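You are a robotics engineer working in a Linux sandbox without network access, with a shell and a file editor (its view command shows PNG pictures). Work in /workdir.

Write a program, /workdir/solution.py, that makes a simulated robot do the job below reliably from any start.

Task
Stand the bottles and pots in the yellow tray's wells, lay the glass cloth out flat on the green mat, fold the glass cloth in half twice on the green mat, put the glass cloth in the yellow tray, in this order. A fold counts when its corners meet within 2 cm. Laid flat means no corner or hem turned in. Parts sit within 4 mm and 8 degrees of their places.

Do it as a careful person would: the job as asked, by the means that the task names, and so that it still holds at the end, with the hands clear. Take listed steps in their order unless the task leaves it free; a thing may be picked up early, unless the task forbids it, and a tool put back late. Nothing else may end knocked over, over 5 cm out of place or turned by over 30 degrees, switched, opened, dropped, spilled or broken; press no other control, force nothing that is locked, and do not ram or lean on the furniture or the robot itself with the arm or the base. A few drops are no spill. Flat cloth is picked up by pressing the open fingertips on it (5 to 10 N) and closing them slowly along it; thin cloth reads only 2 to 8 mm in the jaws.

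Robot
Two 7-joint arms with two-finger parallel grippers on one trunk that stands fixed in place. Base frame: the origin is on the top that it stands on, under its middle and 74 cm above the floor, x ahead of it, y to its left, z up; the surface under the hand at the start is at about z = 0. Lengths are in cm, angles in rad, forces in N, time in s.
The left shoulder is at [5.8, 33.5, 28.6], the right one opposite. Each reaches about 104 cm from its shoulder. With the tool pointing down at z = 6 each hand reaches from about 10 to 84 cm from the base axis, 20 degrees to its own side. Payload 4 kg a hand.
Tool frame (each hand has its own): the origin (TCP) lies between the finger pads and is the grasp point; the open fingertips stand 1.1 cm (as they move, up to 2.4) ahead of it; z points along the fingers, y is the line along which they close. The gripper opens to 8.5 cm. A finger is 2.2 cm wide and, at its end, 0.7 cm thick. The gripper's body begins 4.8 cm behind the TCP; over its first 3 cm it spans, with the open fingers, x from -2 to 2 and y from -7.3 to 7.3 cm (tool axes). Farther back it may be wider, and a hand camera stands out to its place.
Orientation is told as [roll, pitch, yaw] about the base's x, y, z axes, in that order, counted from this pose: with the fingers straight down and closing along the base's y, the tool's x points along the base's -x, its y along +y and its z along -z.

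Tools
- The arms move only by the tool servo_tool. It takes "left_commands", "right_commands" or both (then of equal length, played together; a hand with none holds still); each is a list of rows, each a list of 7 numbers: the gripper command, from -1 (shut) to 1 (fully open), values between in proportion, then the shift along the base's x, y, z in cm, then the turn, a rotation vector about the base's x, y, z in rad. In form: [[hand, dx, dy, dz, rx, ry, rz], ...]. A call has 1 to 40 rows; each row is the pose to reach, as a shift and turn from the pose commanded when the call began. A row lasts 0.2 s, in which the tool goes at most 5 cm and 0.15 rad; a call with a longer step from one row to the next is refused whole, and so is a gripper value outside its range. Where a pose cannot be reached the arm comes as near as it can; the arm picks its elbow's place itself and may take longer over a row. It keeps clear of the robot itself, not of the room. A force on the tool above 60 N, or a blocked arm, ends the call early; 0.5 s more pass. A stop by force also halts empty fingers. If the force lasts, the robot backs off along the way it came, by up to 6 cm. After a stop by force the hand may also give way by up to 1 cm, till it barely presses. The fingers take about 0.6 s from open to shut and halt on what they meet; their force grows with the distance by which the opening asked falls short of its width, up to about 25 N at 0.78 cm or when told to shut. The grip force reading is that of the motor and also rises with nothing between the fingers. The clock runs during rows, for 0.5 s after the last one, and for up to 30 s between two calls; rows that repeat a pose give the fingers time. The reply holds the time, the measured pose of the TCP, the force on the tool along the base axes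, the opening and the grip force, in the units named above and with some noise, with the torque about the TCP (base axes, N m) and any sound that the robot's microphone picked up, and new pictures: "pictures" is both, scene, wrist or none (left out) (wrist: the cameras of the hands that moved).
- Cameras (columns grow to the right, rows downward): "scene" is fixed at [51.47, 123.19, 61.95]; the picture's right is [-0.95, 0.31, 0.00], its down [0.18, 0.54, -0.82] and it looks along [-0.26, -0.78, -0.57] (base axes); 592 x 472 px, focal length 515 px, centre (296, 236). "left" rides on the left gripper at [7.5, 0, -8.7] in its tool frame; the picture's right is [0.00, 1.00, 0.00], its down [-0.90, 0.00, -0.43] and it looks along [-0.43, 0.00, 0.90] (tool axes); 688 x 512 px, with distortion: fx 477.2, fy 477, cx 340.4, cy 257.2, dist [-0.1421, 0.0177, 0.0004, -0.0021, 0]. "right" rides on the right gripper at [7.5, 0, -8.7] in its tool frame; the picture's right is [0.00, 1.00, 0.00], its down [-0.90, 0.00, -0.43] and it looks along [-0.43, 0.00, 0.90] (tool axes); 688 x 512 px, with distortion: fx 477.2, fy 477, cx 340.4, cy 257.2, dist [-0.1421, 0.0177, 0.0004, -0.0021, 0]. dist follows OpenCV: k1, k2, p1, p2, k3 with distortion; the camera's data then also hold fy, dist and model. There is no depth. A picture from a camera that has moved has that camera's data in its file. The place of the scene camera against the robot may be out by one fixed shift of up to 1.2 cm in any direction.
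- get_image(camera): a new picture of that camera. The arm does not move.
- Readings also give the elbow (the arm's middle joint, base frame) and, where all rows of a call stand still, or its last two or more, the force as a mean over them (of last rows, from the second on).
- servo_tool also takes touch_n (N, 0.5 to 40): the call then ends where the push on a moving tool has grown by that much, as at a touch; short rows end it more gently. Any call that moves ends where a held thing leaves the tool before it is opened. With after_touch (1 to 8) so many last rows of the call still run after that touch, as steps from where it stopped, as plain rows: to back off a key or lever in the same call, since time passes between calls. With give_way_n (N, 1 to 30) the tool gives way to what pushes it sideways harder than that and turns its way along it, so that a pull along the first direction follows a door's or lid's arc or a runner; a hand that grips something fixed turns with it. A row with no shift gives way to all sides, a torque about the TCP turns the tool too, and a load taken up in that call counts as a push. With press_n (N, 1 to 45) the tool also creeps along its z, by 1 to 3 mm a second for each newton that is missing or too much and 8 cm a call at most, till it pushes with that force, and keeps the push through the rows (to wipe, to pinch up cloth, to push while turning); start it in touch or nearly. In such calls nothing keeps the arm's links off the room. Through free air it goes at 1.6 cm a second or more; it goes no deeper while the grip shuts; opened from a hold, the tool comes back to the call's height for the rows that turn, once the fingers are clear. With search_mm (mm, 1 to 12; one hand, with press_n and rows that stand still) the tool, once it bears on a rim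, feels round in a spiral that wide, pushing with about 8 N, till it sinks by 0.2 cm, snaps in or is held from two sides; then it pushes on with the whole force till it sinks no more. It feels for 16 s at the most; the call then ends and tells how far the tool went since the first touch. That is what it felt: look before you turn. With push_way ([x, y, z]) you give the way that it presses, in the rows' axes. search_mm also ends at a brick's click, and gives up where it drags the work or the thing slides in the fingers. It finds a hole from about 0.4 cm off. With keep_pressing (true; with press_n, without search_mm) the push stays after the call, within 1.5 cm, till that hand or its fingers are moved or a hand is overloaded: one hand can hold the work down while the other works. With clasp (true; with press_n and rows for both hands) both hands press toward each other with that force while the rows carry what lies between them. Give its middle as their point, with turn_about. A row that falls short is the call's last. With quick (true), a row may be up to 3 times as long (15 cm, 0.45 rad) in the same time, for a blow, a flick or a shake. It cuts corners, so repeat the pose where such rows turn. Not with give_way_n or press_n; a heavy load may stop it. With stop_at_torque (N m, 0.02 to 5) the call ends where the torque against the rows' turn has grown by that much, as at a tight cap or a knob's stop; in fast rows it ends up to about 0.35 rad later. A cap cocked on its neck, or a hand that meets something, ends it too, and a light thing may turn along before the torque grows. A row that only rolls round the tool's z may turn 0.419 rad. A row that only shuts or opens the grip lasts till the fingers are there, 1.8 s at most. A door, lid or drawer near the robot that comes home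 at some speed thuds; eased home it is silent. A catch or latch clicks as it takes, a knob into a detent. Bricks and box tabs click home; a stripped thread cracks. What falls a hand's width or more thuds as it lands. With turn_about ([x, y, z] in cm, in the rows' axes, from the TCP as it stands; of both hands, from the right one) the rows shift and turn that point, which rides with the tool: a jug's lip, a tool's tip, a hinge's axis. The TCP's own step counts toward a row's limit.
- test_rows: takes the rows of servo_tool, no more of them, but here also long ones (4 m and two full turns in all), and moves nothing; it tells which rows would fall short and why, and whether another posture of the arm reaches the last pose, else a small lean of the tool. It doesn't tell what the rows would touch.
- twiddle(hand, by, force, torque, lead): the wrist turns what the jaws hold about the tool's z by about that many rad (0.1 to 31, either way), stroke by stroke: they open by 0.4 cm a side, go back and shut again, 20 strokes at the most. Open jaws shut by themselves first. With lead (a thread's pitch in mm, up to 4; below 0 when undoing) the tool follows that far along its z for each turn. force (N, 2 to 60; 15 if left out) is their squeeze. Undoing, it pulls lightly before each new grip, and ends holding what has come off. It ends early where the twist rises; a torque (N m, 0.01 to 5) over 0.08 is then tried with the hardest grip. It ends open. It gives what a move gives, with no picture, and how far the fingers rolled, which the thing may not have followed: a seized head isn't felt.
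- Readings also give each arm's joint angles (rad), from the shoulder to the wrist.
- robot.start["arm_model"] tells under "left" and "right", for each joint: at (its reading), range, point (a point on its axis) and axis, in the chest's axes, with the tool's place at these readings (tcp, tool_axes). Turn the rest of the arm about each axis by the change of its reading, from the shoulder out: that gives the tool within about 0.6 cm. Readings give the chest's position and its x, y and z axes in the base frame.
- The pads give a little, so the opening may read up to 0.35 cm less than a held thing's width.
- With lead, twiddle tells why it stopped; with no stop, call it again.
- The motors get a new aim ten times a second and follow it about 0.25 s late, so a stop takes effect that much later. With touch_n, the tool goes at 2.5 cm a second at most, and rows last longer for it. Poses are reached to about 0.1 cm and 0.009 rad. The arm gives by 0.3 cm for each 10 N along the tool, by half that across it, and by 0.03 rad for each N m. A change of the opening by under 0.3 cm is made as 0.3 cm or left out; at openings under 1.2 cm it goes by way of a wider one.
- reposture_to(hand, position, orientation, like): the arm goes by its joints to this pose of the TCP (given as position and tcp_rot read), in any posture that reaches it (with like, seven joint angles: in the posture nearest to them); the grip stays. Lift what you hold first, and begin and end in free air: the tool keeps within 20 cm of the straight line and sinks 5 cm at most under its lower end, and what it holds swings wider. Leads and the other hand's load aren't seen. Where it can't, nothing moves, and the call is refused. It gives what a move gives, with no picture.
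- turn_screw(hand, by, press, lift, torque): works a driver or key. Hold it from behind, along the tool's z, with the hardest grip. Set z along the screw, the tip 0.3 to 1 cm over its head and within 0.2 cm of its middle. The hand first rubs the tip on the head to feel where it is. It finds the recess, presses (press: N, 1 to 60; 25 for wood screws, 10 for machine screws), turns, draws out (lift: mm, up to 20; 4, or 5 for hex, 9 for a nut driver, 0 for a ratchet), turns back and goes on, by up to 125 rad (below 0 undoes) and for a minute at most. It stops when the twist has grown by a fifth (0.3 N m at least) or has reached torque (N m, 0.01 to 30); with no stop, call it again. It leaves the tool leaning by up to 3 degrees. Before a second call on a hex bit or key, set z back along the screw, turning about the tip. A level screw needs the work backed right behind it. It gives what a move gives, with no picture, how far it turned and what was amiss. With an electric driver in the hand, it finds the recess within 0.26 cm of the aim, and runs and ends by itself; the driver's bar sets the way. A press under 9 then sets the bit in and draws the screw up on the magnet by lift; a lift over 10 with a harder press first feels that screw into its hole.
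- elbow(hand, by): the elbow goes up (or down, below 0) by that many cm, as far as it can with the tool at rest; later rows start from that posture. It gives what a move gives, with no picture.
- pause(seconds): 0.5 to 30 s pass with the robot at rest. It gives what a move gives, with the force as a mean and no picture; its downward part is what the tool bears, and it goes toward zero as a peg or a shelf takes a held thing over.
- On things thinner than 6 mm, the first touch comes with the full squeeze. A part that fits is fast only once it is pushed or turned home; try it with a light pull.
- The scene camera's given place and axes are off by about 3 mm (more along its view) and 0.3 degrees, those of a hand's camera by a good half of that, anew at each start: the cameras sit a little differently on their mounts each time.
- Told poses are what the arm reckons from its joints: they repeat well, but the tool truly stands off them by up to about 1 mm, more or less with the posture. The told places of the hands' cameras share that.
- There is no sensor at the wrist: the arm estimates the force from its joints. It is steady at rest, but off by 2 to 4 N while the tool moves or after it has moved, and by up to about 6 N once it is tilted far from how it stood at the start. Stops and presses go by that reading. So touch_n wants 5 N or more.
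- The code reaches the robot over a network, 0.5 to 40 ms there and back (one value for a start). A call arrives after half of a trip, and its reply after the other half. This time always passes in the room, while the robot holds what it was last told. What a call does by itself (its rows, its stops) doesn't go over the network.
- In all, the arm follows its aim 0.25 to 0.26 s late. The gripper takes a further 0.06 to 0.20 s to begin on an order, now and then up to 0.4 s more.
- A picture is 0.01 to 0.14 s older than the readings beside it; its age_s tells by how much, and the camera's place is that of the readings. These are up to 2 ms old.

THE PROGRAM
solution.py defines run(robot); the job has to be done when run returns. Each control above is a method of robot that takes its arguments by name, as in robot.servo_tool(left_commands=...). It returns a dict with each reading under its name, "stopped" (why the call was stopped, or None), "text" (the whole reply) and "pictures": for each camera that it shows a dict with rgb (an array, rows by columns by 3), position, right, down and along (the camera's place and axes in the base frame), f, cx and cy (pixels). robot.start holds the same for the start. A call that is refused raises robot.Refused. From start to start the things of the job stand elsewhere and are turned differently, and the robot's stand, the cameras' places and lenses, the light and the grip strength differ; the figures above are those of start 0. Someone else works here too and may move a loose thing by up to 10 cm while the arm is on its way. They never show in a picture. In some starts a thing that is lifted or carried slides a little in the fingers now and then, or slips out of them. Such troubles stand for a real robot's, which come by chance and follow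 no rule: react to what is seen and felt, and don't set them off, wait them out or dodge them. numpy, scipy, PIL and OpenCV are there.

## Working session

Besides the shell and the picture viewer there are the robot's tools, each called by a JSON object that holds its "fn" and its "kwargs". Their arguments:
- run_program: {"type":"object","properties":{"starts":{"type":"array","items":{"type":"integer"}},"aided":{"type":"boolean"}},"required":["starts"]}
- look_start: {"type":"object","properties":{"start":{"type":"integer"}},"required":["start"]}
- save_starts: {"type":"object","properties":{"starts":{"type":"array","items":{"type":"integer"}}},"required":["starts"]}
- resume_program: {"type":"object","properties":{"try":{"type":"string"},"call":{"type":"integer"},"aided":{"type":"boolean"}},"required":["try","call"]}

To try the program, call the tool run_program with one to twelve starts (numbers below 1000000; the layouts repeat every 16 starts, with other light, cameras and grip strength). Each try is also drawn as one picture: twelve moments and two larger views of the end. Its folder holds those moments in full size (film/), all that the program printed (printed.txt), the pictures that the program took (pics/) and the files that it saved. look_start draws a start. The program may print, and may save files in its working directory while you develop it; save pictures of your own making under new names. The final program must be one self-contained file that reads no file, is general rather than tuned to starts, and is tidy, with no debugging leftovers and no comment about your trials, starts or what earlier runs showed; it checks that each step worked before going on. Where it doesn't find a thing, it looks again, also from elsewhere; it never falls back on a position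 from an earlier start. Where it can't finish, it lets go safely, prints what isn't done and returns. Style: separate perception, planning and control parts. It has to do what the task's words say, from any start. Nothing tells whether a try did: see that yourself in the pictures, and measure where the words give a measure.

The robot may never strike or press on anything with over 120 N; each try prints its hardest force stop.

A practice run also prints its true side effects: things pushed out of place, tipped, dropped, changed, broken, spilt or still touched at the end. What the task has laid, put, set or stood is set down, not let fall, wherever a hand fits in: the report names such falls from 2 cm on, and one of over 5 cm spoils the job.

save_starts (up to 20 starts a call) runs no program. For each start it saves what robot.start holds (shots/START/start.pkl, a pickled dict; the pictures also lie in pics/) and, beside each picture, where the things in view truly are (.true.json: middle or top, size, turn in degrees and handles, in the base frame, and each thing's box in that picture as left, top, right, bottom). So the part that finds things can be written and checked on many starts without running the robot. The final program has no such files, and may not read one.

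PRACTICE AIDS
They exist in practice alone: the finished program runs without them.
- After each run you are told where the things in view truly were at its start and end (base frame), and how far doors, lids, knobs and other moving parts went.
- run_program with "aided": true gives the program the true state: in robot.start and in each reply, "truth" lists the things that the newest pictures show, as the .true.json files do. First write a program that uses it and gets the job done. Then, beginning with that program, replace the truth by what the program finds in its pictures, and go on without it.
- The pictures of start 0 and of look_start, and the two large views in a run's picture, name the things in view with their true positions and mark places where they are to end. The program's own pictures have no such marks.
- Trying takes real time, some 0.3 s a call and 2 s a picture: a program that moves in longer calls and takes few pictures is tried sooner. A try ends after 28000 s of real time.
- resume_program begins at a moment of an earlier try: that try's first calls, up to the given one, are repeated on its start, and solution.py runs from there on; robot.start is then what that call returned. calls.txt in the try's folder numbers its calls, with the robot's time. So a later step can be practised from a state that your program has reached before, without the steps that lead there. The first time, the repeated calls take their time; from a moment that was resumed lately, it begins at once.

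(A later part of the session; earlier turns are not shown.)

```bash
cd /workdir; cat src/30_perception.py
```

```text
# ======================================================================================
# Perception
# ======================================================================================

# Colours are told as log(red / green) and log(blue / green), less those of the mat.
CLOTH_HUE = np.array([0.30, 0.17])
WOOD_HUE = np.array([0.44, -0.04])
USUAL_MAT_COLOUR = np.array([-0.28, -0.22, 4.75])


# Where the middle of the instruction board's foot may be, in the mat's frame.
BOARD_PLACES = [Frame(np.array([x, y]), yaw)
                for x in np.arange(-31, -20, 0.7) for y in np.arange(-14, 16) for yaw in np.arange(-2, 3) * 0.05]


class Grid:
    """A raster over the bench: rows run along x, columns along y."""

    def __init__(self, low, high, step):
        self.origin, self.step = np.array(low, float), step
        self.xy = np.stack(np.meshgrid(*[np.arange(a, b, step) for a, b in zip(low, high)], indexing='ij'), -1)

    @classmethod
    def around(cls, centre, reach, step):
        return cls(np.asarray(centre) - reach, np.asarray(centre) + reach, step)

    def to_xy(self, pixel):
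        return self.origin + np.asarray(pixel, float)[..., ::-1] * self.step

    def to_pixel(self, xy):
        return ((np.asarray(xy, float)[..., :2] - self.origin) / self.step)[..., ::-1]

    def disc(self, radius):
        n = 2 * int(round(radius / self.step)) + 1
        return cv2.getStructuringElement(cv2.MORPH_ELLIPSE, (n, n))

    def value_at(self, image, xy):
        col, row = np.moveaxis(np.round(self.to_pixel(xy)).astype(int), -1, 0)
        return image[np.clip(row, 0, image.shape[0] - 1), np.clip(col, 0, image.shape[1] - 1)]


class View:
    """One picture with its camera. It keeps track of the pixels that the robot itself hides."""

    def __init__(self, picture, mount_error=np.zeros(3)):
        self.rgb = np.ascontiguousarray(picture['rgb'], np.uint8)
        self.axes = nearest_rotation(np.array([picture[k] for k in ('right', 'down', 'along')], float))
        self.eye = np.array(picture['position'], float) + mount_error @ self.axes
        self.focal = np.array([picture['f'], picture.get('fy', picture['f'])], float)
        self.centre = np.array([picture['cx'], picture['cy']], float)
        self.dist = np.array(picture.get('dist', np.zeros(5)), float)
        self.clear = np.ones(self.rgb.shape[:2], np.uint8)
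        logs = np.log(cv2.GaussianBlur(self.rgb.astype(np.float32), (0, 0), 0.7) + 4)
        self.colour = np.dstack([logs[..., 0] - logs[..., 1], logs[..., 2] - logs[..., 1], logs[..., 1]])

    def project(self, points):
        c = (np.asarray(points, float) - self.eye) @ self.axes.T
        x, y = np.moveaxis(c[..., :2] / np.maximum(c[..., 2:], 1e-3), -1, 0)
        r2 = np.minimum(x * x + y * y, 1.6)
        k1, k2, p1, p2, k3 = self.dist[:5]
        scale = 1 + r2 * (k1 + r2 * (k2 + r2 * k3))
        bent = np.stack([x * scale + 2 * p1 * x * y + p2 * (r2 + 2 * x * x),
                         y * scale + 2 * p2 * x * y + p1 * (r2 + 2 * y * y)], -1)
        return np.clip(bent * self.focal + self.centre, -5000, 5000)

    def lift(self, xy, z_from, z_to):
        """Where the line of sight through a point at one height passes another height."""
        return self.eye[:2] + (xy - self.eye[:2]) * (self.eye[2] - z_to) / (self.eye[2] - z_from)

    def top_map(self, grid, z):
        """Hues and brightness on the level plane at z, and which cells of it are seen."""
        pixel = self.project(np.dstack([grid.xy, np.full(grid.xy.shape[:2], z)])).astype(np.float32)
        colour = cv2.remap(self.colour, pixel, None, cv2.INTER_LINEAR, borderMode=cv2.BORDER_REPLICATE)
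        return colour, cv2.remap(self.clear, pixel, None, cv2.INTER_NEAREST) > 0

    def hide(self, balls):
        """Marks as unseen what lies behind the balls (rows of x, y, z, radius)."""
        ring = np.linspace(0, 2 * np.pi, 12, endpoint=False)[:, None]
        for *centre, radius in balls:
            sight = centre - self.eye
            distance = norm(sight)
            if sight @ self.axes[2] < 0.4 * distance or distance < 1.3 * radius:
                continue
            across = unit(np.cross(sight, self.axes[1]))
            spokes = np.cos(ring) * across + np.sin(ring) * np.cross(sight / distance, across)
            rim = centre + 1.04 * radius / np.sqrt(1 - (radius / distance) ** 2) * spokes
            cv2.fillConvexPoly(self.clear, cv2.convexHull(np.round(self.project(rim)).astype(np.int32)), 0)

    def green_colour(self):
        """The mat's colour in this picture, if enough of it shows."""
        green = (self.clear > 0) & (self.colour[..., 0] < -0.15) & (self.colour[..., 1] < -0.04)
        return np.median(self.colour[green], axis=0) if green.mean() > 0.03 else None

    def balance(self, mat_colour):
        """Takes the camera's colour cast out; what is blown out counts as white."""
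        self.colour = (self.colour - mat_colour).astype(np.float32)
        self.colour[self.rgb[..., 1] > 247, :2] = CLOTH_HUE


def is_green(colour):
    return norm(colour[..., :2]) < 0.17


def is_yellow(colour):
    return (colour[..., 1] < -0.33) & (np.abs(colour[..., 0] - 0.48) < 0.2)


def woodiness(colour):
    """0 for the hue of white things, 1 for the hue of the bench."""
    span = WOOD_HUE - CLOTH_HUE
    return (colour[..., :2] - CLOTH_HUE) @ span / (span @ span)


def is_white(colour):
    return (norm(colour[..., :2] - CLOTH_HUE) < 0.16) & (colour[..., 2] > -0.7)


def is_wood(colour):
    return norm(colour[..., :2] - WOOD_HUE) < 0.13


def largest_patch(mask):
    count, labels, stats, _ = cv2.connectedComponentsWithStats(mask.astype(np.uint8))
    return labels == 1 + np.argmax(stats[1:, cv2.CC_STAT_AREA]) if count > 1 else mask


def border_of(patch, seen, grid):
    """Points on a patch's outer border, and whether each has a free view on both sides."""
    contour = max(cv2.findContours(patch.astype(np.uint8), cv2.RETR_EXTERNAL, cv2.CHAIN_APPROX_NONE)[0], key=len)
    points = grid.to_xy(contour[:, 0])
    free = cv2.erode(seen.astype(np.uint8), grid.disc(0.5), borderValue=0)
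    return points, grid.value_at(free, points) > 0


def find_rectangle(member, seen, grid, size, levels=(lambda xy: xy,)):
    """The frame of a rectangle of known size that a partly hidden patch fills, or None. For a thing
    with height, the levels take the patch's border to its foot and to its top."""
    patch = largest_patch(cv2.morphologyEx((member & seen).astype(np.uint8), cv2.MORPH_OPEN, grid.disc(0.25)))
    if patch.sum() * grid.step ** 2 < 0.25 * size[0] * size[1]:
        return None
    points, free = border_of(patch, seen, grid)
    votes = cv2.resize(np.where(patch, 1.0, -1.0 * seen).astype(np.float32), None, fx=0.25, fy=0.25,
                       interpolation=cv2.INTER_AREA)
    window = Grid.around((0, 0), norm(size) / 2, 4 * grid.step)
    best = (-np.inf, None)
    for yaw in np.arange(-np.pi / 2, np.pi / 2, 0.05):
        inside = box_distance(Frame(np.zeros(2), yaw).to_local(window.xy), size / 2) < 0
        _, score, _, where = cv2.minMaxLoc(cv2.filter2D(votes, -1, inside.astype(np.float32),
                                                        borderType=cv2.BORDER_CONSTANT))
        best = max(best, (score, (*grid.to_xy(4 * np.array(where) + 1.5), yaw)), key=lambda item: item[0])

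    def misfit(v):
        return np.min([box_distance(Frame(v[:2], v[2]).to_local(level(points[free])), size / 2) for level in levels], 0)

    if free.sum() * grid.step < size[1]:
        return None
    fit = least_squares(misfit, best[1], loss='cauchy', f_scale=0.25, x_scale=[1, 1, 0.05])
    return Frame(fit.x[:2], fit.x[2]) if np.mean(np.abs(fit.fun) < 0.5) > 0.5 else None


def find_mat(view):
    grid = Grid.around(view.eye[:2] - [15, 0], np.array([45, 55]), 0.2)
    colour, seen = view.top_map(grid, MAT_TOP)
    mat = find_rectangle(is_green(colour), seen, grid, np.array([MAT_SIDE, MAT_SIDE]))
    return mat and Frame(mat.origin, wrap(4 * mat.yaw) / 4)


def find_bench_edge(view, mat):
    """The x at which the bench ends beyond the mat."""
    grid = Grid(mat.origin + [MAT_SIDE / 2 + 0.5, -15], mat.origin + [MAT_SIDE / 2 + 15, 15], 0.1)
    colour, seen = view.top_map(grid, 0.0)
    hue = np.median(colour[..., :2], axis=1)
    off_bench = (norm(hue - np.median(hue[3:15], axis=0)) > 0.07) | (seen.mean(1) < 0.5)
    off_bench[:10] = False
    return grid.xy[np.argmax(off_bench) if off_bench.any() else -1, 0, 0]


def board_votes(view, mat):
    """How well the picture agrees with each of BOARD_PLACES: the face pale, the bench round it bare."""
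    local = Grid((-2.75, -BOARD_WIDTH / 2 - 3.5), (2, BOARD_WIDTH / 2 + 4), 1.0).xy.reshape(-1, 2)
    on_face = (local[:, 0] < 0) & (np.abs(local[:, 1]) < BOARD_WIDTH / 2)
    spots = np.array([mat.to_base(place.to_base(local)) for place in BOARD_PLACES])
    heights = np.broadcast_to(np.where(on_face, -local[:, 0] * np.tan(BOARD_SLOPE), 0), spots.shape[:2])
    pale = np.pad(np.where(is_wood(view.colour) | is_green(view.colour), -1, is_white(view.colour)) * view.clear.astype(int), 1)
    pixel = np.clip(np.round(view.project(np.dstack([spots, heights]))).astype(int) + 1, 0, np.array(pale.shape[::-1]) - 1)
    return pale[pixel[..., 1], pixel[..., 0]] @ np.where(on_face, 1, -1)


def circle_scores(view, grid, z, radius, bright):
    """How clearly (0 to 1) a level circle, bright or dark, shows round each cell. Of a bright
    one, a cap, the rim away from the camera counts most."""
    colour, seen = view.top_map(grid, z)
    shade = colour[..., 2] + colour[..., 1].clip(max=CLOTH_HUE[1]) if bright else -colour[..., 2]
    slope = np.stack(np.gradient(cv2.GaussianBlur(shade.astype(np.float32), (0, 0), max(0.04 / grid.step, 0.6)), grid.step), -1)
    slope *= (seen / (norm(slope) + 1.0))[..., None]
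    reach = int((radius + 0.2) / grid.step) + 1
    offset = np.stack(np.mgrid[-reach:reach + 1, -reach:reach + 1], -1) * grid.step
    outward = offset / (norm(offset)[..., None] + 1e-9)
    weight = np.exp(-0.5 * ((norm(offset) - radius) / max(0.05, 0.6 * grid.step)) ** 2)
    if bright:
        weight *= np.where(outward @ unit(grid.xy.mean((0, 1)) - view.eye[:2]) > -0.35, 1.0, 0.15)
    kernel = (-weight[..., None] * outward / weight.sum()).astype(np.float32)
    return sum(cv2.filter2D(slope[..., k].astype(np.float32), -1, kernel[..., k], borderType=cv2.BORDER_CONSTANT)
               for k in (0, 1))


def find_circle(view, guess, z, radius, bright, search):
    """The centre of a clear circle near the guess, or None."""
    grid = Grid.around(guess, radius + search + 0.3, 0.03)
    score = np.where(norm(grid.xy - guess) > search, -1, circle_scores(view, grid, z, radius, bright))
    peak = np.unravel_index(np.argmax(score), score.shape)
    if score[peak] < 0.36 or norm(grid.xy[peak] - guess) > search - 0.05:
        return None
    near = np.maximum(score - 0.93 * score[peak], 0) * (norm(grid.xy - grid.xy[peak]) < 0.2)
    return (grid.xy * near[..., None]).sum((0, 1)) / near.sum()


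def find_well(view, kind, guess, search=1.2):
    return find_circle(view, guess, TRAY_TOP - 0.05, kind.well_radius, False, search)


def find_cap(view, kind, guess, floor=0.0, search=1.2):
    centre = find_circle(view, guess, floor + kind.height - 0.05, kind.cap_radius - 0.03, True, search)
    if centre is None:
        return None
    colour, seen = view.top_map(Grid.around(centre, 0.55 * kind.cap_radius, 0.1), floor + kind.height)
    return centre if seen.mean() > 0.3 and is_white(colour)[seen].mean() > 0.8 else None


def find_tray(view):
    """The tray's frame; of the two ways round, that in which its recess shows where it should."""
    grid = Grid.around(view.eye[:2] - [15, 0], np.array([40, 45]), 0.15)
    colour, seen = view.top_map(grid, TRAY_TOP)
    yellow = cv2.morphologyEx(is_yellow(colour).astype(np.uint8), cv2.MORPH_CLOSE, grid.disc(0.6)) > 0
    tray = find_rectangle(yellow, seen, grid, TRAY_SIZE, (lambda xy: xy, lambda xy: view.lift(xy, TRAY_TOP, 0.1)))
    if tray is None or grid.value_at(seen, tray.to_base(Grid.around((0, 0), TRAY_SIZE / 2, 1.0).xy)).mean() < 0.75:
        return None

    def unevenness(frame):
        spots = frame.to_base([(-10.8, y) for y in np.arange(-9.5, 9.5, 0.15)])
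        values = grid.value_at(colour, spots)[grid.value_at(seen, spots)]
        return norm(np.diff(values[::3], axis=0)).mean() if len(values) > 20 else 0.03

    return max(tray, Frame(tray.origin, wrap(tray.yaw + np.pi)), key=unevenness)


def is_body(colour, kind):
    hue, want = colour[..., :2] - CLOTH_HUE, np.array(kind.hue)
    along = hue @ unit(want)
    return (along > 0.33 * norm(want) + 0.25 * (want[1] < 0)) & (np.abs(cross2(hue, unit(want))) < 0.27 * along)


def find_standing(view, kind, on_bench):
    """Where a container stands: a white cap of its size over a body of its colour."""
    grid = Grid.around(view.eye[:2] - [18, 0], np.array([34, 42]), 0.12)

    def share(test, z, radius):
        colour, seen = view.top_map(grid, z)
        disc = grid.disc(radius).astype(np.float32)
        return cv2.filter2D((test(colour) & seen).astype(np.float32), -1, disc / disc.sum())

    coloured = share(lambda colour: is_body(colour, kind), 0.3, kind.radius)
    likely = (share(is_white, kind.height, 0.75 * kind.cap_radius) > 0.85) & (coloured > 0.03) & on_bench(grid.xy)
    score = likely * (circle_scores(view, grid, kind.height, kind.cap_radius, True) + 0.3 * np.minimum(coloured, 0.3))
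    peak = np.unravel_index(np.argmax(score), score.shape)
    return find_cap(view, kind, grid.xy[peak], search=0.6) if score[peak] > 0.25 else None


def find_bare_spots(view, near, on_bench):
    """Spots with a hand's breadth of bare mat or bare bench round them, the nearest first."""
    grid = Grid.around(near, 27.0, 0.5)
    colour, seen = view.top_map(grid, MAT_TOP)
    seen &= on_bench(grid.xy)
    bare = sum(cv2.erode(cv2.medianBlur((kind & seen).astype(np.uint8), 3), grid.disc(4.5), borderValue=0)
               for kind in (is_green(colour), is_wood(colour)))
    return sorted(grid.xy[::6, ::6][bare[::6, ::6] > 0], key=lambda spot: norm(spot - near))


def mount_error_from(views, tray):
    """The shift of a hand camera on its mount (picture axes), from views of the wells taken
    from opposite sides, and the tray's frame that goes with it. None if the wells don't show."""
    sightings = [(view, kind, find_well(view, kind, tray.to_base(kind.well_at)))
                 for view in views for kind in CONTAINERS]
    sightings = [s for s in sightings if s[2] is not None]
    if min(sum(s[0] is view for s in sightings) for view in views) < 3:
        return None

    def misfit(v):
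        frame, errors = Frame(v[3:5], v[5]), [v[:3] * 0.1]
        for view, kind, centre in sightings:
            shift = v[:3] @ view.axes
            errors.append(view.lift(centre, TRAY_TOP, TRAY_TOP - shift[2]) + shift[:2] - frame.to_base(kind.well_at))
        return np.concatenate(errors)

    fit = least_squares(misfit, [0, 0, 0, *tray.origin, tray.yaw], loss='soft_l1', f_scale=0.05)
    return (fit.x[:3], Frame(fit.x[3:5], fit.x[5])) if np.abs(fit.fun[3:]).mean() < 0.08 else None
```

```bash
cd /workdir; cat src/35_cloth_perception.py src/40_planning.py src/50_cloth_planning.py
```

```text
Tip = namedtuple('Tip', 'xy inward angle square hems')


class Cloth:
    """The cloth's outline from above, anticlockwise, with its tips. A square tip is a true corner;
    its hems are the two straight edges that leave it, as (direction, length)."""

    STEP = 0.2

    def __init__(self, border, free):
        lengths = np.r_[0, np.cumsum(norm(np.diff(border, axis=0, append=border[:1])))]
        where = np.searchsorted(lengths, np.arange(0, lengths[-1], self.STEP / 4), 'right') - 1
        points, self.sure = gaussian_filter1d(border[where], 3, axis=0, mode='wrap')[::4], free[where[::4]]
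        if cross2(points, np.roll(points, -1, 0)).sum() < 0:
            points, self.sure = points[::-1], self.sure[::-1]
        wedges = cross2(points, np.roll(points, -1, 0))
        self.points, self.area = points, wedges.sum() / 2
        self.centre = wedges @ (points + np.roll(points, -1, 0)) / (6 * self.area)
        ahead, behind = (np.roll(points, round(k / self.STEP), 0) - points for k in (-2.5, 2.5))
        angles = np.arctan2(cross2(ahead, behind), (ahead * behind).sum(1)) % (2 * np.pi)
        self.tips = [self.tip_at(i) for i in np.flatnonzero(angles < 2.45)
                     if angles[i] <= angles[self.stretch(i, -2, 2)].min() and self.sure[self.stretch(i, -2.5, 2.5)].all()]
        self.corners = [tip for tip in self.tips if tip.square]

    def stretch(self, i, start, end):
        step = 1 if end > start else -1
        return (i + np.arange(round(start / self.STEP), round(end / self.STEP) + step, step)) % len(self.points)

    def tip_at(self, i):
        (p, d, bent_ahead), (q, e, bent_behind) = (fit_line(self.points[self.stretch(i, 0.6 * s, 4.5 * s)]) for s in (1, -1))
        apex, angle = lines_meet(p, d, q, e), np.arctan2(cross2(d, e), d @ e) % (2 * np.pi)
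        blunt = norm(self.points[self.stretch(i, -1, 1)] - apex).min()
        square = abs(angle - np.pi / 2) < 0.22 and blunt < 0.55 and max(bent_ahead, bent_behind) < 0.22
        hems = []
        for s, along in ((1, d), (-1, e)):
            edge = self.points[self.stretch(i, s, s * CLOTH_SIDE)] - apex
            astray = np.r_[np.abs(cross2(edge, along)) > 0.4 + 0.08 * np.abs(edge @ along), True]
            hems.append((along, 1 + self.STEP * np.argmax(astray)))
        return Tip(apex if square else self.points[i], unit(d + e), angle, square, hems)

    def distance(self, xy):
        """Below zero inside the outline."""
        return -cv2.pointPolygonTest(self.points.astype(np.float32), (float(xy[0]), float(xy[1])), True)


def cloth_cells(colour, grid):
    redder, bluer, brighter = np.moveaxis(colour, -1, 0)
    pale = (redder > 0.16) & (redder < 0.5) & (woodiness(colour) < 0.45) & (brighter > -0.7)
    pale = cv2.morphologyEx(pale.astype(np.uint8), cv2.MORPH_OPEN, grid.disc(0.15))
    stripe = (bluer > 0.25) & (redder <= 0.2) & (cv2.morphologyEx(pale, cv2.MORPH_CLOSE, grid.disc(0.8)) > 0)
    return cv2.morphologyEx(pale | stripe, cv2.MORPH_CLOSE, grid.disc(0.3)) > 0


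def find_cloth(view, cloth_ground, z=0.4, reach=45.0):
    """The cloth as the picture shows it on the part of the bench where it can lie, or None."""
    grid = Grid.around(view.lift(view.eye[:2] + view.axes[2, :2], view.eye[2] + view.axes[2, 2], z), reach, 0.1)
    colour, seen = view.top_map(grid, z)
    seen &= cloth_ground(grid.xy)
    patch = largest_patch(cloth_cells(colour, grid) & seen)
    if patch.sum() * grid.step ** 2 < min(60, 0.1 * reach ** 2):
        return None
    return Cloth(*border_of(patch, seen, grid))


# ======================================================================================
# Planning: the arms, the room, and ways through it
# ======================================================================================

SAFE_HEIGHT = 20.0


def fill_box(low, high, radius):
    """Balls (rows of x, y, z, radius) that fill a box."""
    ticks = [np.linspace(a + radius, b - radius, max(1, int(np.ceil((b - a) / radius)) - 1)) for a, b in zip(low, high)]
    centres = np.stack(np.meshgrid(*ticks), -1).reshape(-1, 3)
    return np.c_[centres, np.full(len(centres), radius)]


def fill_rod(a, b, radius):
    centres = np.linspace(a, b, int(norm(np.subtract(b, a)) / 2.5) + 2)
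    return np.c_[centres, np.full(len(centres), radius)]


def placed(balls, pose):
    return np.c_[pose[0] + balls[:, :3] @ pose[1].T, balls[:, 3]]


def finger_balls(opening):
    """The fingers and their links, in the tool frame."""
    inner, tip = opening / 2, fingertip_reach(opening)
    one = np.vstack([fill_box((-1.15, inner - 0.05, tip - 4.0), (1.15, inner + 0.85, tip + 0.05), 0.45),
                     fill_box((-1.0, inner + 0.2, tip - 4.0), (1.0, inner + 1.6, tip - 1.6), 0.7),
                     fill_box((-1.9, inner - 0.2, tip - 6.4), (1.9, inner + 2.8, tip - 3.9), 0.9)])
    return np.vstack([one, one * [1, -1, 1, 1]])


HAND_BODY = np.vstack([fill_box((-2, -7.3, -9.0), (2, 7.3, -4.8), 1.5),
                       fill_box((3, -2.4, -12.5), (10.2, 2.4, -7.0), 1.5),
                       fill_box((3, -4.8, -20.0), (10.2, 4.8, -14.5), 2.0),
                       fill_box((-7, -2.5, -12.5), (-3, 2.5, -8.0), 1.5),
                       fill_rod((0, 0, -11.5), (0, 0, -31.0), 4.7)])


def hand_balls(pose, opening):
    return placed(np.vstack([finger_balls(opening), HAND_BODY]), pose)


class Arm:
    """The kinematics of one arm."""

    def __init__(self, start, hand):
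        model = start['arm_model'][hand]
        chest, origin = np.array(start['chest axes'], float).T, np.array(start['chest position'], float)
        self.low, self.high = np.array(model['range']).T + [[0.03], [-0.03]]
        self.points = np.array(model['point']) @ chest.T + origin
        self.pivots = np.array([unit(a) for a in model['axis']]) @ chest.T
        self.tool = (chest @ model['tcp'] + origin, nearest_rotation(chest @ np.array(model['tool_axes']).T))
        self.tool, self.points, self.pivots = self.forward(-np.array(model['at']))
        self.base = self.points[0, :2]

    def forward(self, joints):
        """The tool's pose, and a point on each joint's axis with that axis."""
        axes, shift = np.eye(3), np.zeros(3)
        points, pivots = np.zeros((7, 3)), np.zeros((7, 3))
        for i, step in enumerate(Rotation.from_rotvec(self.pivots * np.asarray(joints)[:, None]).as_matrix()):
            points[i], pivots[i] = axes @ self.points[i] + shift, axes @ self.pivots[i]
            axes = axes @ step
            shift = points[i] - axes @ self.points[i]
        return (axes @ self.tool[0] + shift, axes @ self.tool[1]), points, pivots

    def follow(self, pose, joints):
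        """The joints near the given ones that reach the pose, or None."""
        joints = np.array(joints, float)
        for _ in range(15):
            (position, axes), points, pivots = self.forward(joints)
            error = np.r_[(pose[0] - position) / 30, turn_between(axes, pose[1])]
            if norm(error) < 2e-3:
                return joints
            jacobian = np.vstack([np.cross(pivots, position - points).T / 30, pivots.T]) * [1, 1, 0.3, 1, 1, 1, 1]
            step = jacobian.T @ np.linalg.solve(jacobian @ jacobian.T + 1e-3 * np.eye(6), error)
            step[2] *= 0.3
            joints = np.clip(joints + step * min(1, 0.4 / np.abs(step).max()), self.low, self.high)
        return None

    def posture(self, pose):
        """The joints that reach the pose with the elbow at its highest, or None."""
        upper, lower = norm(self.points[3] - self.points[1]), norm(self.points[5] - self.points[3])
        span = pose[0] - pose[1][:, 2] * norm(self.tool[0] - self.points[5]) - at(self.base, self.points[1, 2])
        bend = (span @ span - upper ** 2 - lower ** 2) / (2 * upper * lower)
        if not np.cos(self.high[3]) < bend < 0.97:
            return None
        elbow = np.arccos(bend)
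        shoulder = np.arctan2(norm(span[:2]), span[2]) - np.arctan2(lower * np.sin(elbow), upper + lower * bend)
        joints = np.array([heading(span) * np.sign(self.pivots[0, 2]), shoulder, 0, elbow, 0, 0, 0])
        (_, axes), _, pivots = self.forward(joints)
        wrist = nearest_rotation(np.column_stack([np.cross(pivots[5], pivots[4]), pivots[5], pivots[4]]))
        a, b, c = Rotation.from_matrix(wrist.T @ pose[1] @ axes.T @ wrist).as_euler('ZYZ')
        if abs(a) > np.pi / 2:
            a, b, c = wrap(a + np.pi), -b, wrap(c + np.pi)
        joints[4:] = a, b, c * np.sign(pivots[6] @ pivots[4])
        if np.any(joints < self.low) or np.any(joints > self.high):
            return None
        return self.follow(pose, joints)

    def column_balls(self):
        return fill_rod(at(self.base, 1.0), at(self.base, self.points[1, 2]), 4.9)

    def link_balls(self, joints):
        points = self.forward(joints)[1]
        return np.vstack([fill_rod(points[1], points[3], 5.6), fill_rod(points[3], points[5], 5.2)])

    def balls(self, joints, opening):
        return np.vstack([self.link_balls(joints), hand_balls(self.forward(joints)[0], opening)])


class Room:
    """What is known of the bench and the things on it, as room to keep clear of."""

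    def __init__(self, arms):
        self.arms = arms
        self.mat = None
        self.bench_edge = None
        self.board_votes = np.zeros(len(BOARD_PLACES))
        self.tray = None
        self.cloth = None
        self.standing = {}   # container: (x, y, z) of its foot

    def surface(self, xy):
        return MAT_TOP if np.abs(self.mat.to_local(xy)).max() < MAT_SIDE / 2 else 0.0

    def well_foot(self, kind):
        return at(self.tray.to_base(kind.well_at), TRAY_FLOOR)

    def fixed_distance(self, p):
        """Distance from the camera pole between the arms, and from the wall and the instruction
        board behind the mat."""
        pole = segment_distance(p, (0, 0, 8), (-13, 0, 75)) - 2.2
        foot = np.maximum(segment_distance(p[..., :2], (-0.5, 0), (-10, 0)) - 5.8, p[..., 2] - 11)
        if self.mat is None:
            return np.minimum(pole, foot)
        local, z = self.mat.to_local(p), p[..., 2]
        ahead, aside = np.moveaxis(BOARD_PLACES[np.argmax(self.board_votes)].to_local(local), -1, 0)
        board = np.maximum.reduce([(ahead - 0.5) * np.sin(BOARD_SLOPE) + z * np.cos(BOARD_SLOPE),
                                   np.abs(aside) - BOARD_WIDTH / 2 - 1, z - BOARD_HEIGHT])
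        return np.minimum.reduce([pole, foot, board, local[..., 0] + 48.5])

    def on_bench(self, xy):
        free = self.fixed_distance(np.concatenate([xy, np.zeros_like(xy[..., :1])], -1)) > 0
        if self.tray is not None:
            free &= box_distance(self.tray.to_local(xy), TRAY_SIZE / 2) > 0
        return free & (xy[..., 0] < self.bench_edge)

    def cloth_ground(self, xy):
        ahead, aside = np.moveaxis(self.mat.to_local(xy), -1, 0)
        return (xy[..., 0] < self.bench_edge - 0.3) & (ahead > -MAT_SIDE / 2) & (aside < 47) & (norm(xy) > 7)

    def clearance(self, balls, skip=None):
        p, gaps = balls[:, :3], []
        if self.tray is not None:
            gaps.append(box_distance(np.c_[self.tray.to_local(p), p[:, 2]], np.r_[TRAY_SIZE / 2, TRAY_TOP - 0.6]))
        for kind, foot in self.standing.items():
            if kind is not skip:
                off = norm(p[:, :2] - foot[:2])
                for radius, top in ((kind.radius, kind.shoulder + 0.4), (kind.cap_radius, kind.height)):
                    gaps.append(box_distance(np.c_[off, p[:, 2] - foot[2]], (radius, top)))
        return float((np.minimum.reduce(gaps + [self.fixed_distance(p)]) - balls[:, 3]).min())

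    def hand_clearance(self, pose, opening, skip=None):
        """The gap between a hand and the room, the arms' columns included."""
        balls = hand_balls(pose, opening)
        columns = [(segment_distance(balls[:, :3], at(arm.base), at(arm.base, arm.points[1, 2])) - balls[:, 3]).min() - 6.0
                   for arm in self.arms.values()]
        return min(self.clearance(balls, skip), *columns)

    def swing_is_clear(self, hand, start, end, opening):
        """Whether the straight way between two postures keeps well off everything."""
        for joints in np.linspace(start, end, 3 + int(np.abs(end - start).max() / 0.15))[1:-1]:
            balls = self.arms[hand].balls(joints, opening)
            if self.clearance(balls) < 1.5 or (balls[:, 2] - balls[:, 3]).min() < 9:
                return False
        return True

    def can_follow(self, hand, poses, joints=None):
        """Whether the arm can pass through the poses in turn, with its links clear."""
        arm = self.arms[hand]
        joints = arm.posture(poses[0]) if joints is None else joints
        for pose in poses:
            joints = None if joints is None else arm.follow(pose, joints)
            if joints is None or abs(joints[2]) > 1.0 or self.clearance(arm.link_balls(joints)) < 2:
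                return False
        return True


def between(start, end, step=3.0, step_turn=0.25):
    """Poses along the straight way from one pose to another, the first left out."""
    spin = turn_between(start[1], end[1])
    count = max(1, int(np.ceil(max(norm(end[0] - start[0]) / step, norm(spin) / step_turn))))
    return [(start[0] + s * (end[0] - start[0]), Rotation.from_rotvec(s * spin).as_matrix() @ start[1])
            for s in np.arange(1, count + 1) / count]


def raised(pose, by):
    return pose[0] + by * UP, pose[1]


def at_safe_height(pose):
    return raised(pose, max(0.0, SAFE_HEIGHT - pose[0][2]))


def wrist_twist(arm, xy, yaw):
    """A hand's yaw, counted from the middle of the wrist's range at that place."""
    return wrap(yaw - heading(xy - arm.base) - np.pi)


# ======================================================================================
# Planning: bottles and pots
# ======================================================================================

Hold = namedtuple('Hold', 'yaw lean')


def holding_pose(kind, foot, hold):
    """The tool's pose when it holds a container that stands at foot."""
    axes = hand_axes(hold.yaw, hold.lean)
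    ahead = fingertip_reach(kind.grip_width) - 1.25 + 0.9 * abs(np.sin(hold.lean))
    return foot + kind.grip_height * UP - ahead * axes[:, 2], axes


def best_hold(room, hand, kind, foot, lean, opening, enough):
    """The roomiest hold with that lean on a container at foot, with its cost, or None."""
    arm, found = room.arms[hand], []
    for yaw in room.tray.yaw + np.arange(24) * np.pi / 12:
        twist, pose = abs(wrist_twist(arm, foot[:2], yaw)), holding_pose(kind, foot, Hold(yaw, lean))
        if twist < 2.5 and arm.posture(pose) is not None:
            gap = min(room.hand_clearance(raised(pose, up), opening, kind) for up in (0, 2, 5, 12))
            if gap > 0.13 * enough:
                found.append((2 * max(0, enough - gap) + 0.3 * twist, Hold(yaw, lean)))
    for cost, hold in sorted(found):
        pose = holding_pose(kind, foot, hold)
        if room.can_follow(hand, between(at_safe_height(pose), raised(pose, -0.5))):
            return cost, hold
    return None


def plan_put(room, hand, kind, goal, lean):
    return best_hold(room, hand, kind, goal, lean, kind.grip_width + 1.2, 0.8)


def plan_holds(room, hand, kind, foot, goal):
    """How to take a container, and how to hold it at its goal: (take, put, opening) or None."""
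    plans = []
    for lean in (0.0, -0.25, 0.25, -0.45, 0.45, -0.6, -0.8):
        put = plan_put(room, hand, kind, goal, lean)
        for spare in (3.0, 1.6):
            opening = min(OPEN, kind.grip_width + spare)
            take = put and best_hold(room, hand, kind, foot, lean, opening, 2.0)
            if take:
                plans.append((take[0] + put[0] + 4 * abs(lean) + 0.3 * (3 - spare), take[1], put[1], opening))
                if take[0] < 0.8:
                    break
        if plans and min(plans)[0] < 1.3 + 4 * abs(lean):
            break
    return min(plans)[1:] if plans else None


def plan_carry(room, hand, kind, start, take, end, put):
    """Poses that take an upright container round the arm's column from start to end (its foot),
    no higher than the things on the way ask for."""
    arm = room.arms[hand]
    (near, far), angles = [norm(p[:2] - arm.base) for p in (start, end)], [heading(p[:2] - arm.base) for p in (start, end)]
    twists = wrist_twist(arm, start[:2], take.yaw), wrist_twist(arm, end[:2], put.yaw)
    count = int(max(abs(angles[1] - angles[0]) * 35 + abs(far - near), 14 * abs(twists[1] - twists[0])) / 2.5) + 3
    for bulge in (0, 6, 12, 20):
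        spots, holds, heights = [], [], []
        for s in np.linspace(0, 1, count):
            angle = angles[0] + s * (angles[1] - angles[0])
            spots.append(arm.base + direction(angle) * (near + s * (far - near) + bulge * np.sin(np.pi * s) ** 0.7))
            holds.append(Hold(angle + np.pi + twists[0] + s * (twists[1] - twists[0]), take.lean))
            for z in np.arange(1.5, 16):
                foot = at(spots[-1], z)
                load = np.c_[np.linspace(foot, foot + kind.height * UP, 4) + kind.radius * UP, np.full(4, kind.radius)]
                load[0] = (*(foot + 0.6 * kind.radius * UP), 1.2 * kind.radius)
                over_cloth = room.cloth is not None and z < 7.5 and room.cloth.distance(spots[-1]) < 3 + kind.radius
                if not over_cloth and room.clearance(load, kind) > 0.4 and \
                        room.hand_clearance(holding_pose(kind, foot, holds[-1]), kind.grip_width, kind) > 1.0:
                    break
            heights.append(z)
        heights = [max(h - 1.5 * max(0, abs(i - k) - 1) for k, h in enumerate(heights)) for i in range(count)]
        heights[-1] = max(heights[-1], end[2])
        poses = [holding_pose(kind, at(xy, z), hold) for xy, z, hold in zip(spots, heights, holds)]
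        if room.can_follow(hand, poses):
            return poses
    return None


# ======================================================================================
# Planning: the cloth
# ======================================================================================

PINCH_OPENING = 4.0
FINGER_HALF_WIDTH = 1.1

# A place on the cloth's edge and the direction into the cloth there.
Edge = namedtuple('Edge', 'xy inward')


def pinching_pose(spot, hold, opening=0.0):
    """The tool's pose when the lowest part of its fingertips is at the spot."""
    axes = hand_axes(hold.yaw, hold.lean)
    lower_edge = np.clip(-hold.lean / 0.2, -1, 1) * FINGER_HALF_WIDTH * axes[:, 0]
    return spot - fingertip_reach(opening) * axes[:, 2] - lower_edge, axes


def pinch_spot(room, edge, depth=1.3):
    xy = edge.xy + depth * edge.inward
    return at(xy, room.surface(xy))


def holds_at(room, hand, spot, across, slews=(0.0,)):
    """Ways to pinch at a spot with the fingers closing along a direction, each with its cost."""
    arm, found = room.arms[hand], []
    for side in (1, -1):
        for slew in slews:
            yaw = heading(across) + side * np.pi / 2 + slew
            twist = wrist_twist(arm, spot[:2], yaw)
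            for lean in (0.0, -0.25, 0.25, -0.45, 0.45) if abs(twist) < 2.7 else ():
                pose = pinching_pose(spot, Hold(yaw, lean))
                if arm.posture(raised(pose, -0.7)) is not None and room.hand_clearance(pose, PINCH_OPENING) > 0.5 \
                        and room.can_follow(hand, between(at_safe_height(pose), pose, 6.0)):
                    found.append((3 * abs(lean) + 1.5 * abs(slew) + 0.1 * abs(twist), Hold(yaw, lean)))
                    break
    return sorted(found)


def sweep(arm, start, end, step=4.0):
    """Stations (spot, hold) from one to another, the first left out; the wrist turns the way it can."""
    (a, first), (b, last) = start, end
    swing = wrist_twist(arm, b[:2], last.yaw) - wrist_twist(arm, a[:2], first.yaw) \
        + wrap(heading(b[:2] - arm.base) - heading(a[:2] - arm.base))
    count = int(max(norm(b - a) / step, abs(swing) / 0.25)) + 1
    return [(a + s * (b - a), Hold(first.yaw + s * swing, first.lean + s * (last.lean - first.lean)))
            for s in np.arange(1, count + 1) / count]


def poses_along(stations):
    return [pinching_pose(*station) for station in stations]
```

```bash
cd /workdir; cat src/60_control.py src/80_job_cloth.py
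```

```text
# ======================================================================================
# Control
# ======================================================================================

ROW_TIME = 0.2


def grip_command(opening):
    return float(np.clip(2 * opening / OPEN - 1, -1, 1))


class Rig:
    """The robot: moves in absolute poses, and pictures with the robot's own parts masked."""

    def __init__(self, robot):
        self.robot, self.state = robot, robot.start
        self.arms = {hand: Arm(robot.start, hand) for hand in HANDS}
        self.room = Room(self.arms)
        self.aim = {hand: self.pose(hand) for hand in HANDS}
        self.asked = {hand: 0.0 if self.opening(hand) < 1 else self.opening(hand) for hand in HANDS}
        self.mount_error = {hand: np.zeros(3) for hand in HANDS}
        self.mat_colour = dict.fromkeys(HANDS, USUAL_MAT_COLOUR)

    def pose(self, hand):
        axes = Rotation.from_euler('xyz', self.state[hand + '_tcp_rot']).as_matrix() @ FINGERS_DOWN
        return np.array(self.state[hand + '_position'], float), axes

    def joints(self, hand):
        return np.array(self.state[hand + '_joint angles'], float)

    def opening(self, hand):
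        return float(self.state[hand + '_opening'])

    def look(self, hand):
        view = View(self.robot.get_image(camera=hand)['pictures'][hand], self.mount_error[hand])
        view.hide(placed(finger_balls(self.opening(hand)) + [0, 0, 0, 0.2], self.pose(hand)))
        for name, arm in self.arms.items():
            view.hide(arm.column_balls())
            view.hide(arm.link_balls(self.joints(name)) if name == hand else arm.balls(self.joints(name), self.opening(name)))
        green = view.green_colour()
        if green is not None:
            self.mat_colour[hand] = green
        view.balance(self.mat_colour[hand])
        return view

    def send(self, rows, **options):
        """One call: rows is {hand: [(pose, opening), ...]}. Tells whether it ran to its end."""
        commands = {hand + '_commands': [[grip_command(opening), *map(float, pose[0] - self.aim[hand][0]),
                                          *map(float, turn_between(self.aim[hand][1], pose[1]))]
                                         for pose, opening in steps] for hand, steps in rows.items()}
        try:
            self.state = self.robot.servo_tool(**commands, **options)
        except self.robot.Refused as why:
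            raise Trouble(f'a move was refused ({why})')
        arrived = not self.state['stopped']
        for hand, steps in rows.items():
            goal, self.asked[hand] = steps[-1]
            position, axes = self.pose(hand)
            miss = norm(position - goal[0])
            if 'press_n' not in options and (miss > 0.8 or norm(turn_between(axes, goal[1])) > 0.06):
                arrived = False
            self.aim[hand] = goal if arrived and miss < 0.15 else (position, axes)
        return arrived

    def play(self, rows, **options):
        """Any number of rows, in as many calls as they need."""
        while len(next(iter(rows.values()))):
            count = min(40, *[sum(np.cumprod([norm(turn_between(self.aim[hand][1], pose[1])) < 2.6 for pose, _ in steps]))
                              for hand, steps in rows.items()])
            if not self.send({hand: steps[:count] for hand, steps in rows.items()}, **options):
                return False
            rows = {hand: steps[count:] for hand, steps in rows.items()}
        return True

    def try_move(self, paths, speed=20.0, opening=None, **options):
        """Moves each hand through its poses, all hands in step. Tells whether they arrived."""
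        rows, now = {hand: [] for hand in paths}, dict(self.aim)
        for goals in zip(*paths.values()):
            legs = {hand: (now[hand], goal) for hand, goal in zip(paths, goals)}
            count = max(len(between(*leg, speed * ROW_TIME, 0.13)) for leg in legs.values())
            for hand, (start, goal) in legs.items():
                spin = turn_between(start[1], goal[1])
                rows[hand] += [((start[0] + s * (goal[0] - start[0]), Rotation.from_rotvec(s * spin).as_matrix() @ start[1]),
                                self.asked[hand] if opening is None else opening) for s in np.arange(1, count + 1) / count]
                now[hand] = goal
        return self.play(rows, **options)

    def move(self, paths, speed=20.0, opening=None, **options):
        if not self.try_move(paths, speed, opening, **options):
            raise Trouble(f'a hand did not get there ({self.state["stopped"] or "out of reach"})')

    def shift(self, hands, by, speed=20.0, opening=None):
        self.move({hand: [(self.aim[hand][0] + by, self.aim[hand][1])] for hand in hands}, speed, opening)

    def fingers(self, hands, openings, **options):
        """Takes the fingers through the openings, one to a row, with the hands at rest."""
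        return self.send({hand: [(self.aim[hand], opening) for opening in openings] for hand in hands}, **options)

    def rise(self, hand, opening=None):
        if self.aim[hand][0][2] < SAFE_HEIGHT - 1:
            self.try_move({hand: [at_safe_height(self.aim[hand])]}, opening=opening)

    def roll(self, hand, by):
        position, axes = self.aim[hand]
        steps = np.linspace(0, by, 2 + int(abs(by) / 0.38))[1:]
        self.play({hand: [((position, axes @ turn(UP, step)), self.asked[hand]) for step in steps]})

    def swing(self, hand, pose, joints):
        arm, now = self.arms[hand], self.joints(hand)
        rolled = np.r_[now[:6], joints[6]]
        if abs(joints[6] - now[6]) > 1 and self.room.swing_is_clear(hand, now, rolled, OPEN) \
                and self.room.swing_is_clear(hand, rolled, joints, OPEN):
            self.roll(hand, (joints[6] - now[6]) * np.sign(arm.pivots[6] @ arm.tool[1][:, 2]))
        angles = Rotation.from_matrix(pose[1] @ FINGERS_DOWN).as_euler('xyz')
        try:
            self.state = self.robot.reposture_to(hand=hand, position=pose[0].tolist(), orientation=angles.tolist(),
                                                 like=joints.tolist())
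        except self.robot.Refused as why:
            raise Trouble(f'the {hand} arm found no way ({why})')
        self.aim[hand] = self.pose(hand)
        if norm(self.aim[hand][0] - pose[0]) > 1:
            raise Trouble(f'the {hand} arm was held up')

    def travel(self, hand, pose, opening=OPEN):
        """Takes a hand up, over by its joints, and down to the pose. With no opening it keeps its grip."""
        arm, high = self.arms[hand], at_safe_height(pose)
        joints = arm.posture(high)
        if joints is None:
            raise Trouble(f'the {hand} arm cannot reach {np.round(pose[0])}')
        self.rise(hand)
        if not self.room.swing_is_clear(hand, self.joints(hand), joints, OPEN):
            for end in (self.joints(hand), joints):
                halfway = np.r_[0.6 * end[0], 0.25, 0, 1.4, 0, 1.2, end[6]]
                self.swing(hand, arm.forward(halfway)[0], halfway)
        self.swing(hand, high, joints)
        if pose[0][2] < high[0][2] or (opening is not None and abs(self.opening(hand) - opening) > 0.3):
            self.move({hand: [pose]}, opening=opening)


# ======================================================================================
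# The job: the cloth
# ======================================================================================

class Folder:
    """Spreads, folds and stows the cloth."""

    def __init__(self, scout):
        self.scout, self.rig, self.room = scout, scout.rig, scout.room

    def look_at_cloth(self):
        """The cloth's outline from a view centred on it."""
        room = self.room
        guess = room.cloth.centre if room.cloth else room.mat.to_base((5, -35))
        for spot in [guess] + self.scout.search_spots(guess):
            for _ in range(3):
                cloth = find_cloth(self.scout.overview(np.minimum(spot - [6, 0], [room.bench_edge - 18, np.inf]), 56, 0.28), room.cloth_ground)
                if cloth is None:
                    break
                room.cloth = cloth
                if (cloth.sure | (cloth.points[:, 0] > room.bench_edge - 1.2)).mean() > 0.98 or norm(cloth.centre - spot) < 4:
                    return cloth
                spot = cloth.centre
        raise Trouble('the cloth is not to be seen')

    def pinch(self, hand, spot, hold, opening=PINCH_OPENING, force=6.0):
        """Presses the open fingertips on the cloth and closes them slowly along it."""
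        rig = self.rig
        pose = pinching_pose(spot, hold, opening)
        rig.move({hand: [(at(pose[0], rig.aim[hand][0][2]), pose[1]), raised(pose, 3.0)]}, opening=opening)
        rig.try_move({hand: [raised(pose, 0.3)]}, speed=5, touch_n=7)
        rig.fingers([hand], [opening] * 3 + list(np.linspace(opening, 0, 8)[1:]) + [0], press_n=force, push_way=[0, 0, -1])

    def unpinch(self, hands, opening=PINCH_OPENING):
        """Opens the fingers lightly on the bench, which smooths the pinched ridge, and lifts them."""
        self.rig.fingers(hands, [0, 0, 0] + list(np.linspace(0, opening, 5)[1:]), press_n=3, push_way=[0, 0, -1])
        self.rig.shift(hands, 5 * UP, speed=10)
```

```bash
cd /workdir; cat src/70_job_containers.py
```

```text
# ======================================================================================
# The job: looking round
# ======================================================================================

class Scout:
    """Finds the things on the bench with the left hand's camera, and keeps the room up to date."""

    def __init__(self, rig):
        self.rig, self.room = rig, rig.room
        self.packed = set()

    def overview(self, xy, height=52.0, slant=0.4, opening=OPEN):
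        """A picture of the bench round xy."""
        arm = self.rig.arms['left']
        poses = [camera_over(np.asarray(xy, float), height - lower, np.pi + aside, slant + steeper)
                 for lower in (0, 6, 12) for steeper in (0, -0.15, 0.15, -0.3) for aside in (0, 0.5, -0.5)]
        for pose in poses:
            joints = arm.posture(pose)
            if joints is not None and self.room.clearance(arm.balls(joints, OPEN)) > 4:
                self.rig.travel('left', pose, opening)
                return self.rig.look('left')
        raise Trouble(f'no view of {np.round(xy)}')

    def park(self, hand):
        base = self.rig.arms[hand].base
        side = np.sign(base[1])
        self.rig.travel(hand, (at(base + [34, 8 if side < 0 else 22], 28), hand_axes(np.pi - 0.6 * min(side, 0))))

    def find_the_mat(self):
        base = self.rig.arms['left'].base
        for offset in ((20, 5), (20, 25), (20, -15), (30, 5)):
            view = self.overview(base + offset, 58, 0.3)
            self.room.mat = find_mat(view)
            if self.room.mat is not None:
                self.room.bench_edge = find_bench_edge(view, self.room.mat)
                self.room.board_votes += board_votes(view, self.room.mat)
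                return
        raise Trouble('the green mat is not to be seen')

    def search_spots(self, first):
        """Places to look at: the one nearest to the likely place, then all along the bench."""
        spots = [(-5, 32), (-10, -34), (-2, 0), (-13, 38), (-14, -26), (5, 42), (3, -45), (-20, -42), (-20, 28)]
        return sorted(self.room.mat.to_base(spots), key=lambda spot: norm(spot - first))

    def survey(self, xy, opening=OPEN):
        """Takes over what an overview shows; gives the names of the things found."""
        view, room, found = self.overview(xy, opening=opening), self.room, set()
        room.board_votes += board_votes(view, room.mat)
        room.cloth = find_cloth(view, room.cloth_ground) or room.cloth
        tray = find_tray(view)
        if tray is not None:
            room.tray = tray
            found.add('tray')
        for kind in CONTAINERS:
            xy = None if kind in self.packed else find_standing(view, kind, room.on_bench)
            if xy is not None:
                room.standing[kind] = at(xy, room.surface(xy))
                found.add(kind.name)
            elif kind in self.packed:
                room.standing[kind] = room.well_foot(kind)
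        return found

    def find_the_tray(self, opening=OPEN):
        guess = self.room.tray.origin if self.room.tray else self.room.mat.to_base((-5, 32))
        if not any('tray' in self.survey(spot, opening) for spot in self.search_spots(guess)):
            raise Trouble('the yellow tray is not to be seen')

    def find_container(self, kind):
        guess = self.room.standing.pop(kind, at(self.room.mat.to_base((-10, -34))))[:2]
        if not any(kind.name in self.survey(spot) for spot in self.search_spots(guess)):
            raise Trouble(f'the {kind.name} is not to be seen')

    def bare_spots(self, near, opening=OPEN):
        spots = find_bare_spots(self.overview(near, opening=opening), near, self.room.on_bench)
        return [at(spot, self.room.surface(spot)) for spot in spots]

    def calibrate(self):
        """Finds the left camera's shift on its mount from two opposite views of the wells."""
        self.find_the_tray()
        tray, views = self.room.tray, []
        middle = tray.to_base((CONTAINERS[0].well_at[0], 0))
        for yaw in (tray.yaw + np.pi, tray.yaw):
            self.rig.travel('left', (at(middle, 15.0), hand_axes(yaw)))
            views.append(self.rig.look('left'))
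        result = mount_error_from(views, tray)
        if result is None:
            raise Trouble('the wells did not show clearly')
        self.rig.mount_error['left'] = self.rig.mount_error['left'] + result[0]
        self.room.tray = result[1]


# ======================================================================================
# The job: bottles and pots
# ======================================================================================

class Packer:
    """Stands the containers in their wells."""

    def __init__(self, scout):
        self.scout, self.rig, self.room = scout, scout.rig, scout.room

    def holds(self, hand, kind):
        return abs(self.rig.opening(hand) - kind.grip_width + 0.15) < 0.5

    def check_hold(self, hand, kind):
        if not self.holds(hand, kind):
            raise Trouble(f'the {kind.name} is not in the hand')

    def take(self, hand, kind, hold, opening):
        rig, foot = self.rig, self.room.standing[kind]
        rig.travel(hand, raised(holding_pose(kind, foot, hold), 11.0), opening)
        for height in (kind.height - kind.grip_height + 2.6, 0.0):
            xy = find_cap(rig.look(hand), kind, foot[:2], foot[2])
            if xy is None:
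                raise Trouble(f'the {kind.name} is no longer where it stood')
            foot = self.room.standing[kind] = at(xy, foot[2])
            pose = raised(holding_pose(kind, foot, hold), height)
            rig.move({hand: [(at(pose[0], rig.aim[hand][0][2]), pose[1])]})
            rig.move({hand: [pose]}, speed=10, **({} if height else {'touch_n': 10}))
        rig.fingers([hand], [kind.grip_width + 0.6, kind.grip_width - 1.2, kind.grip_width - 1.2])
        self.check_hold(hand, kind)

    def carry(self, hand, kind, take, end, put):
        way = plan_carry(self.room, hand, kind, self.room.standing[kind], take, end, put)
        if way is None:
            self.rig.travel(hand, holding_pose(kind, end, put), None)
        else:
            self.rig.move({hand: way[:1]}, speed=10)
            self.rig.move({hand: way[1:]}, speed=15)
        self.check_hold(hand, kind)

    def let_go(self, hand, kind, foot):
        self.rig.fingers([hand], [kind.grip_width + 1.2] * 2)
        self.room.standing[kind] = foot
        self.rig.shift([hand], (kind.height - kind.grip_height + 5) * UP, speed=12)

    def set_down(self, hand, kind, foot, put):
        self.rig.try_move({hand: [raised(holding_pose(kind, foot, put), -0.1)]}, speed=4, touch_n=5)
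        self.let_go(hand, kind, foot)

    def lookout(self, kind, put):
        """Where to hold a container so that the camera sees its well beside it."""
        return at(self.room.well_foot(kind)[:2] + direction(put.yaw) * (kind.radius + 1.0), TRAY_TOP + 2.5)

    def insert(self, kind, put):
        """Looks at the well and lowers the held container into it. Tells whether it went in."""
        rig = self.rig
        xy = find_well(rig.look('left'), kind, self.room.well_foot(kind)[:2])
        if xy is None:
            return False
        well, depth = at(xy, TRAY_FLOOR), TRAY_TOP - TRAY_FLOOR
        seated = holding_pose(kind, well, put)
        rig.move({'left': [(at(seated[0], rig.aim['left'][0][2]), seated[1]), raised(seated, depth + 1.5)]}, speed=10)
        rig.try_move({'left': [raised(seated, -0.1)]}, speed=2.5, touch_n=6)
        if rig.pose('left')[0][2] > seated[0][2] + 0.6 * depth:
            rig.fingers(['left'], [rig.asked['left']] * 3, press_n=8, search_mm=4, push_way=[0, 0, -1])
        self.check_hold('left', kind)
        if rig.pose('left')[0][2] > seated[0][2] + 0.6 * depth:
            return False
        self.let_go('left', kind, well)
        cap = find_cap(rig.look('left'), kind, xy, TRAY_FLOOR)
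        if cap is None or norm(cap - xy) > 0.35:
            raise Trouble(f'the {kind.name} does not sit in its well')
        return True

    def put_aside(self, kind, lean):
        """Stands the container in the left hand on a bare spot."""
        for spot in self.scout.bare_spots(self.room.mat.to_base((10, 8)), None)[:12]:
            put = plan_put(self.room, 'left', kind, spot, lean)
            if put is not None:
                self.rig.travel('left', raised(holding_pose(kind, spot, put[1]), 3), None)
                return self.set_down('left', kind, spot, put[1])
        raise Trouble(f'no place to put the {kind.name} down')

    def bring_out(self, kind):
        """Moves a container out of a tight place, with whichever hand gets at it."""
        foot = self.room.standing[kind]
        spots = self.scout.bare_spots(self.room.mat.to_base((5, -18 if foot[1] < self.room.mat.origin[1] else 12)))
        spots = [spot for spot in spots if 24 < norm(spot[:2] - self.rig.arms['left'].base) < 60]
        for hand in HANDS[::-1]:
            for spot in [spot for spot in spots if norm(spot[:2] - self.rig.arms[hand].base) < 68][:2]:
                plan = plan_holds(self.room, hand, kind, foot, spot)
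                if plan is not None:
                    take, put, opening = plan
                    if hand == 'right':
                        self.scout.park('left')
                    self.take(hand, kind, take, opening)
                    self.carry(hand, kind, take, spot + 2 * UP, put)
                    self.set_down(hand, kind, spot, put)
                    return self.scout.park('right')
        raise Trouble(f'no room to take the {kind.name}')

    def pack(self, kind):
        room = self.room
        self.scout.find_container(kind)
        plan = plan_holds(room, 'left', kind, room.standing[kind], room.well_foot(kind))
        if plan is None:
            self.bring_out(kind)
            raise Trouble(f'the {kind.name} had to be brought out of a tight place first')
        take, put, opening = plan
        self.take('left', kind, take, opening)
        self.carry('left', kind, take, self.lookout(kind, put), put)
        del room.standing[kind]
        if not self.insert(kind, put):
            self.put_aside(kind, put.lean)
            self.scout.find_the_tray()
            raise Trouble(f'the {kind.name} did not find its well')
        self.scout.packed.add(kind)
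```

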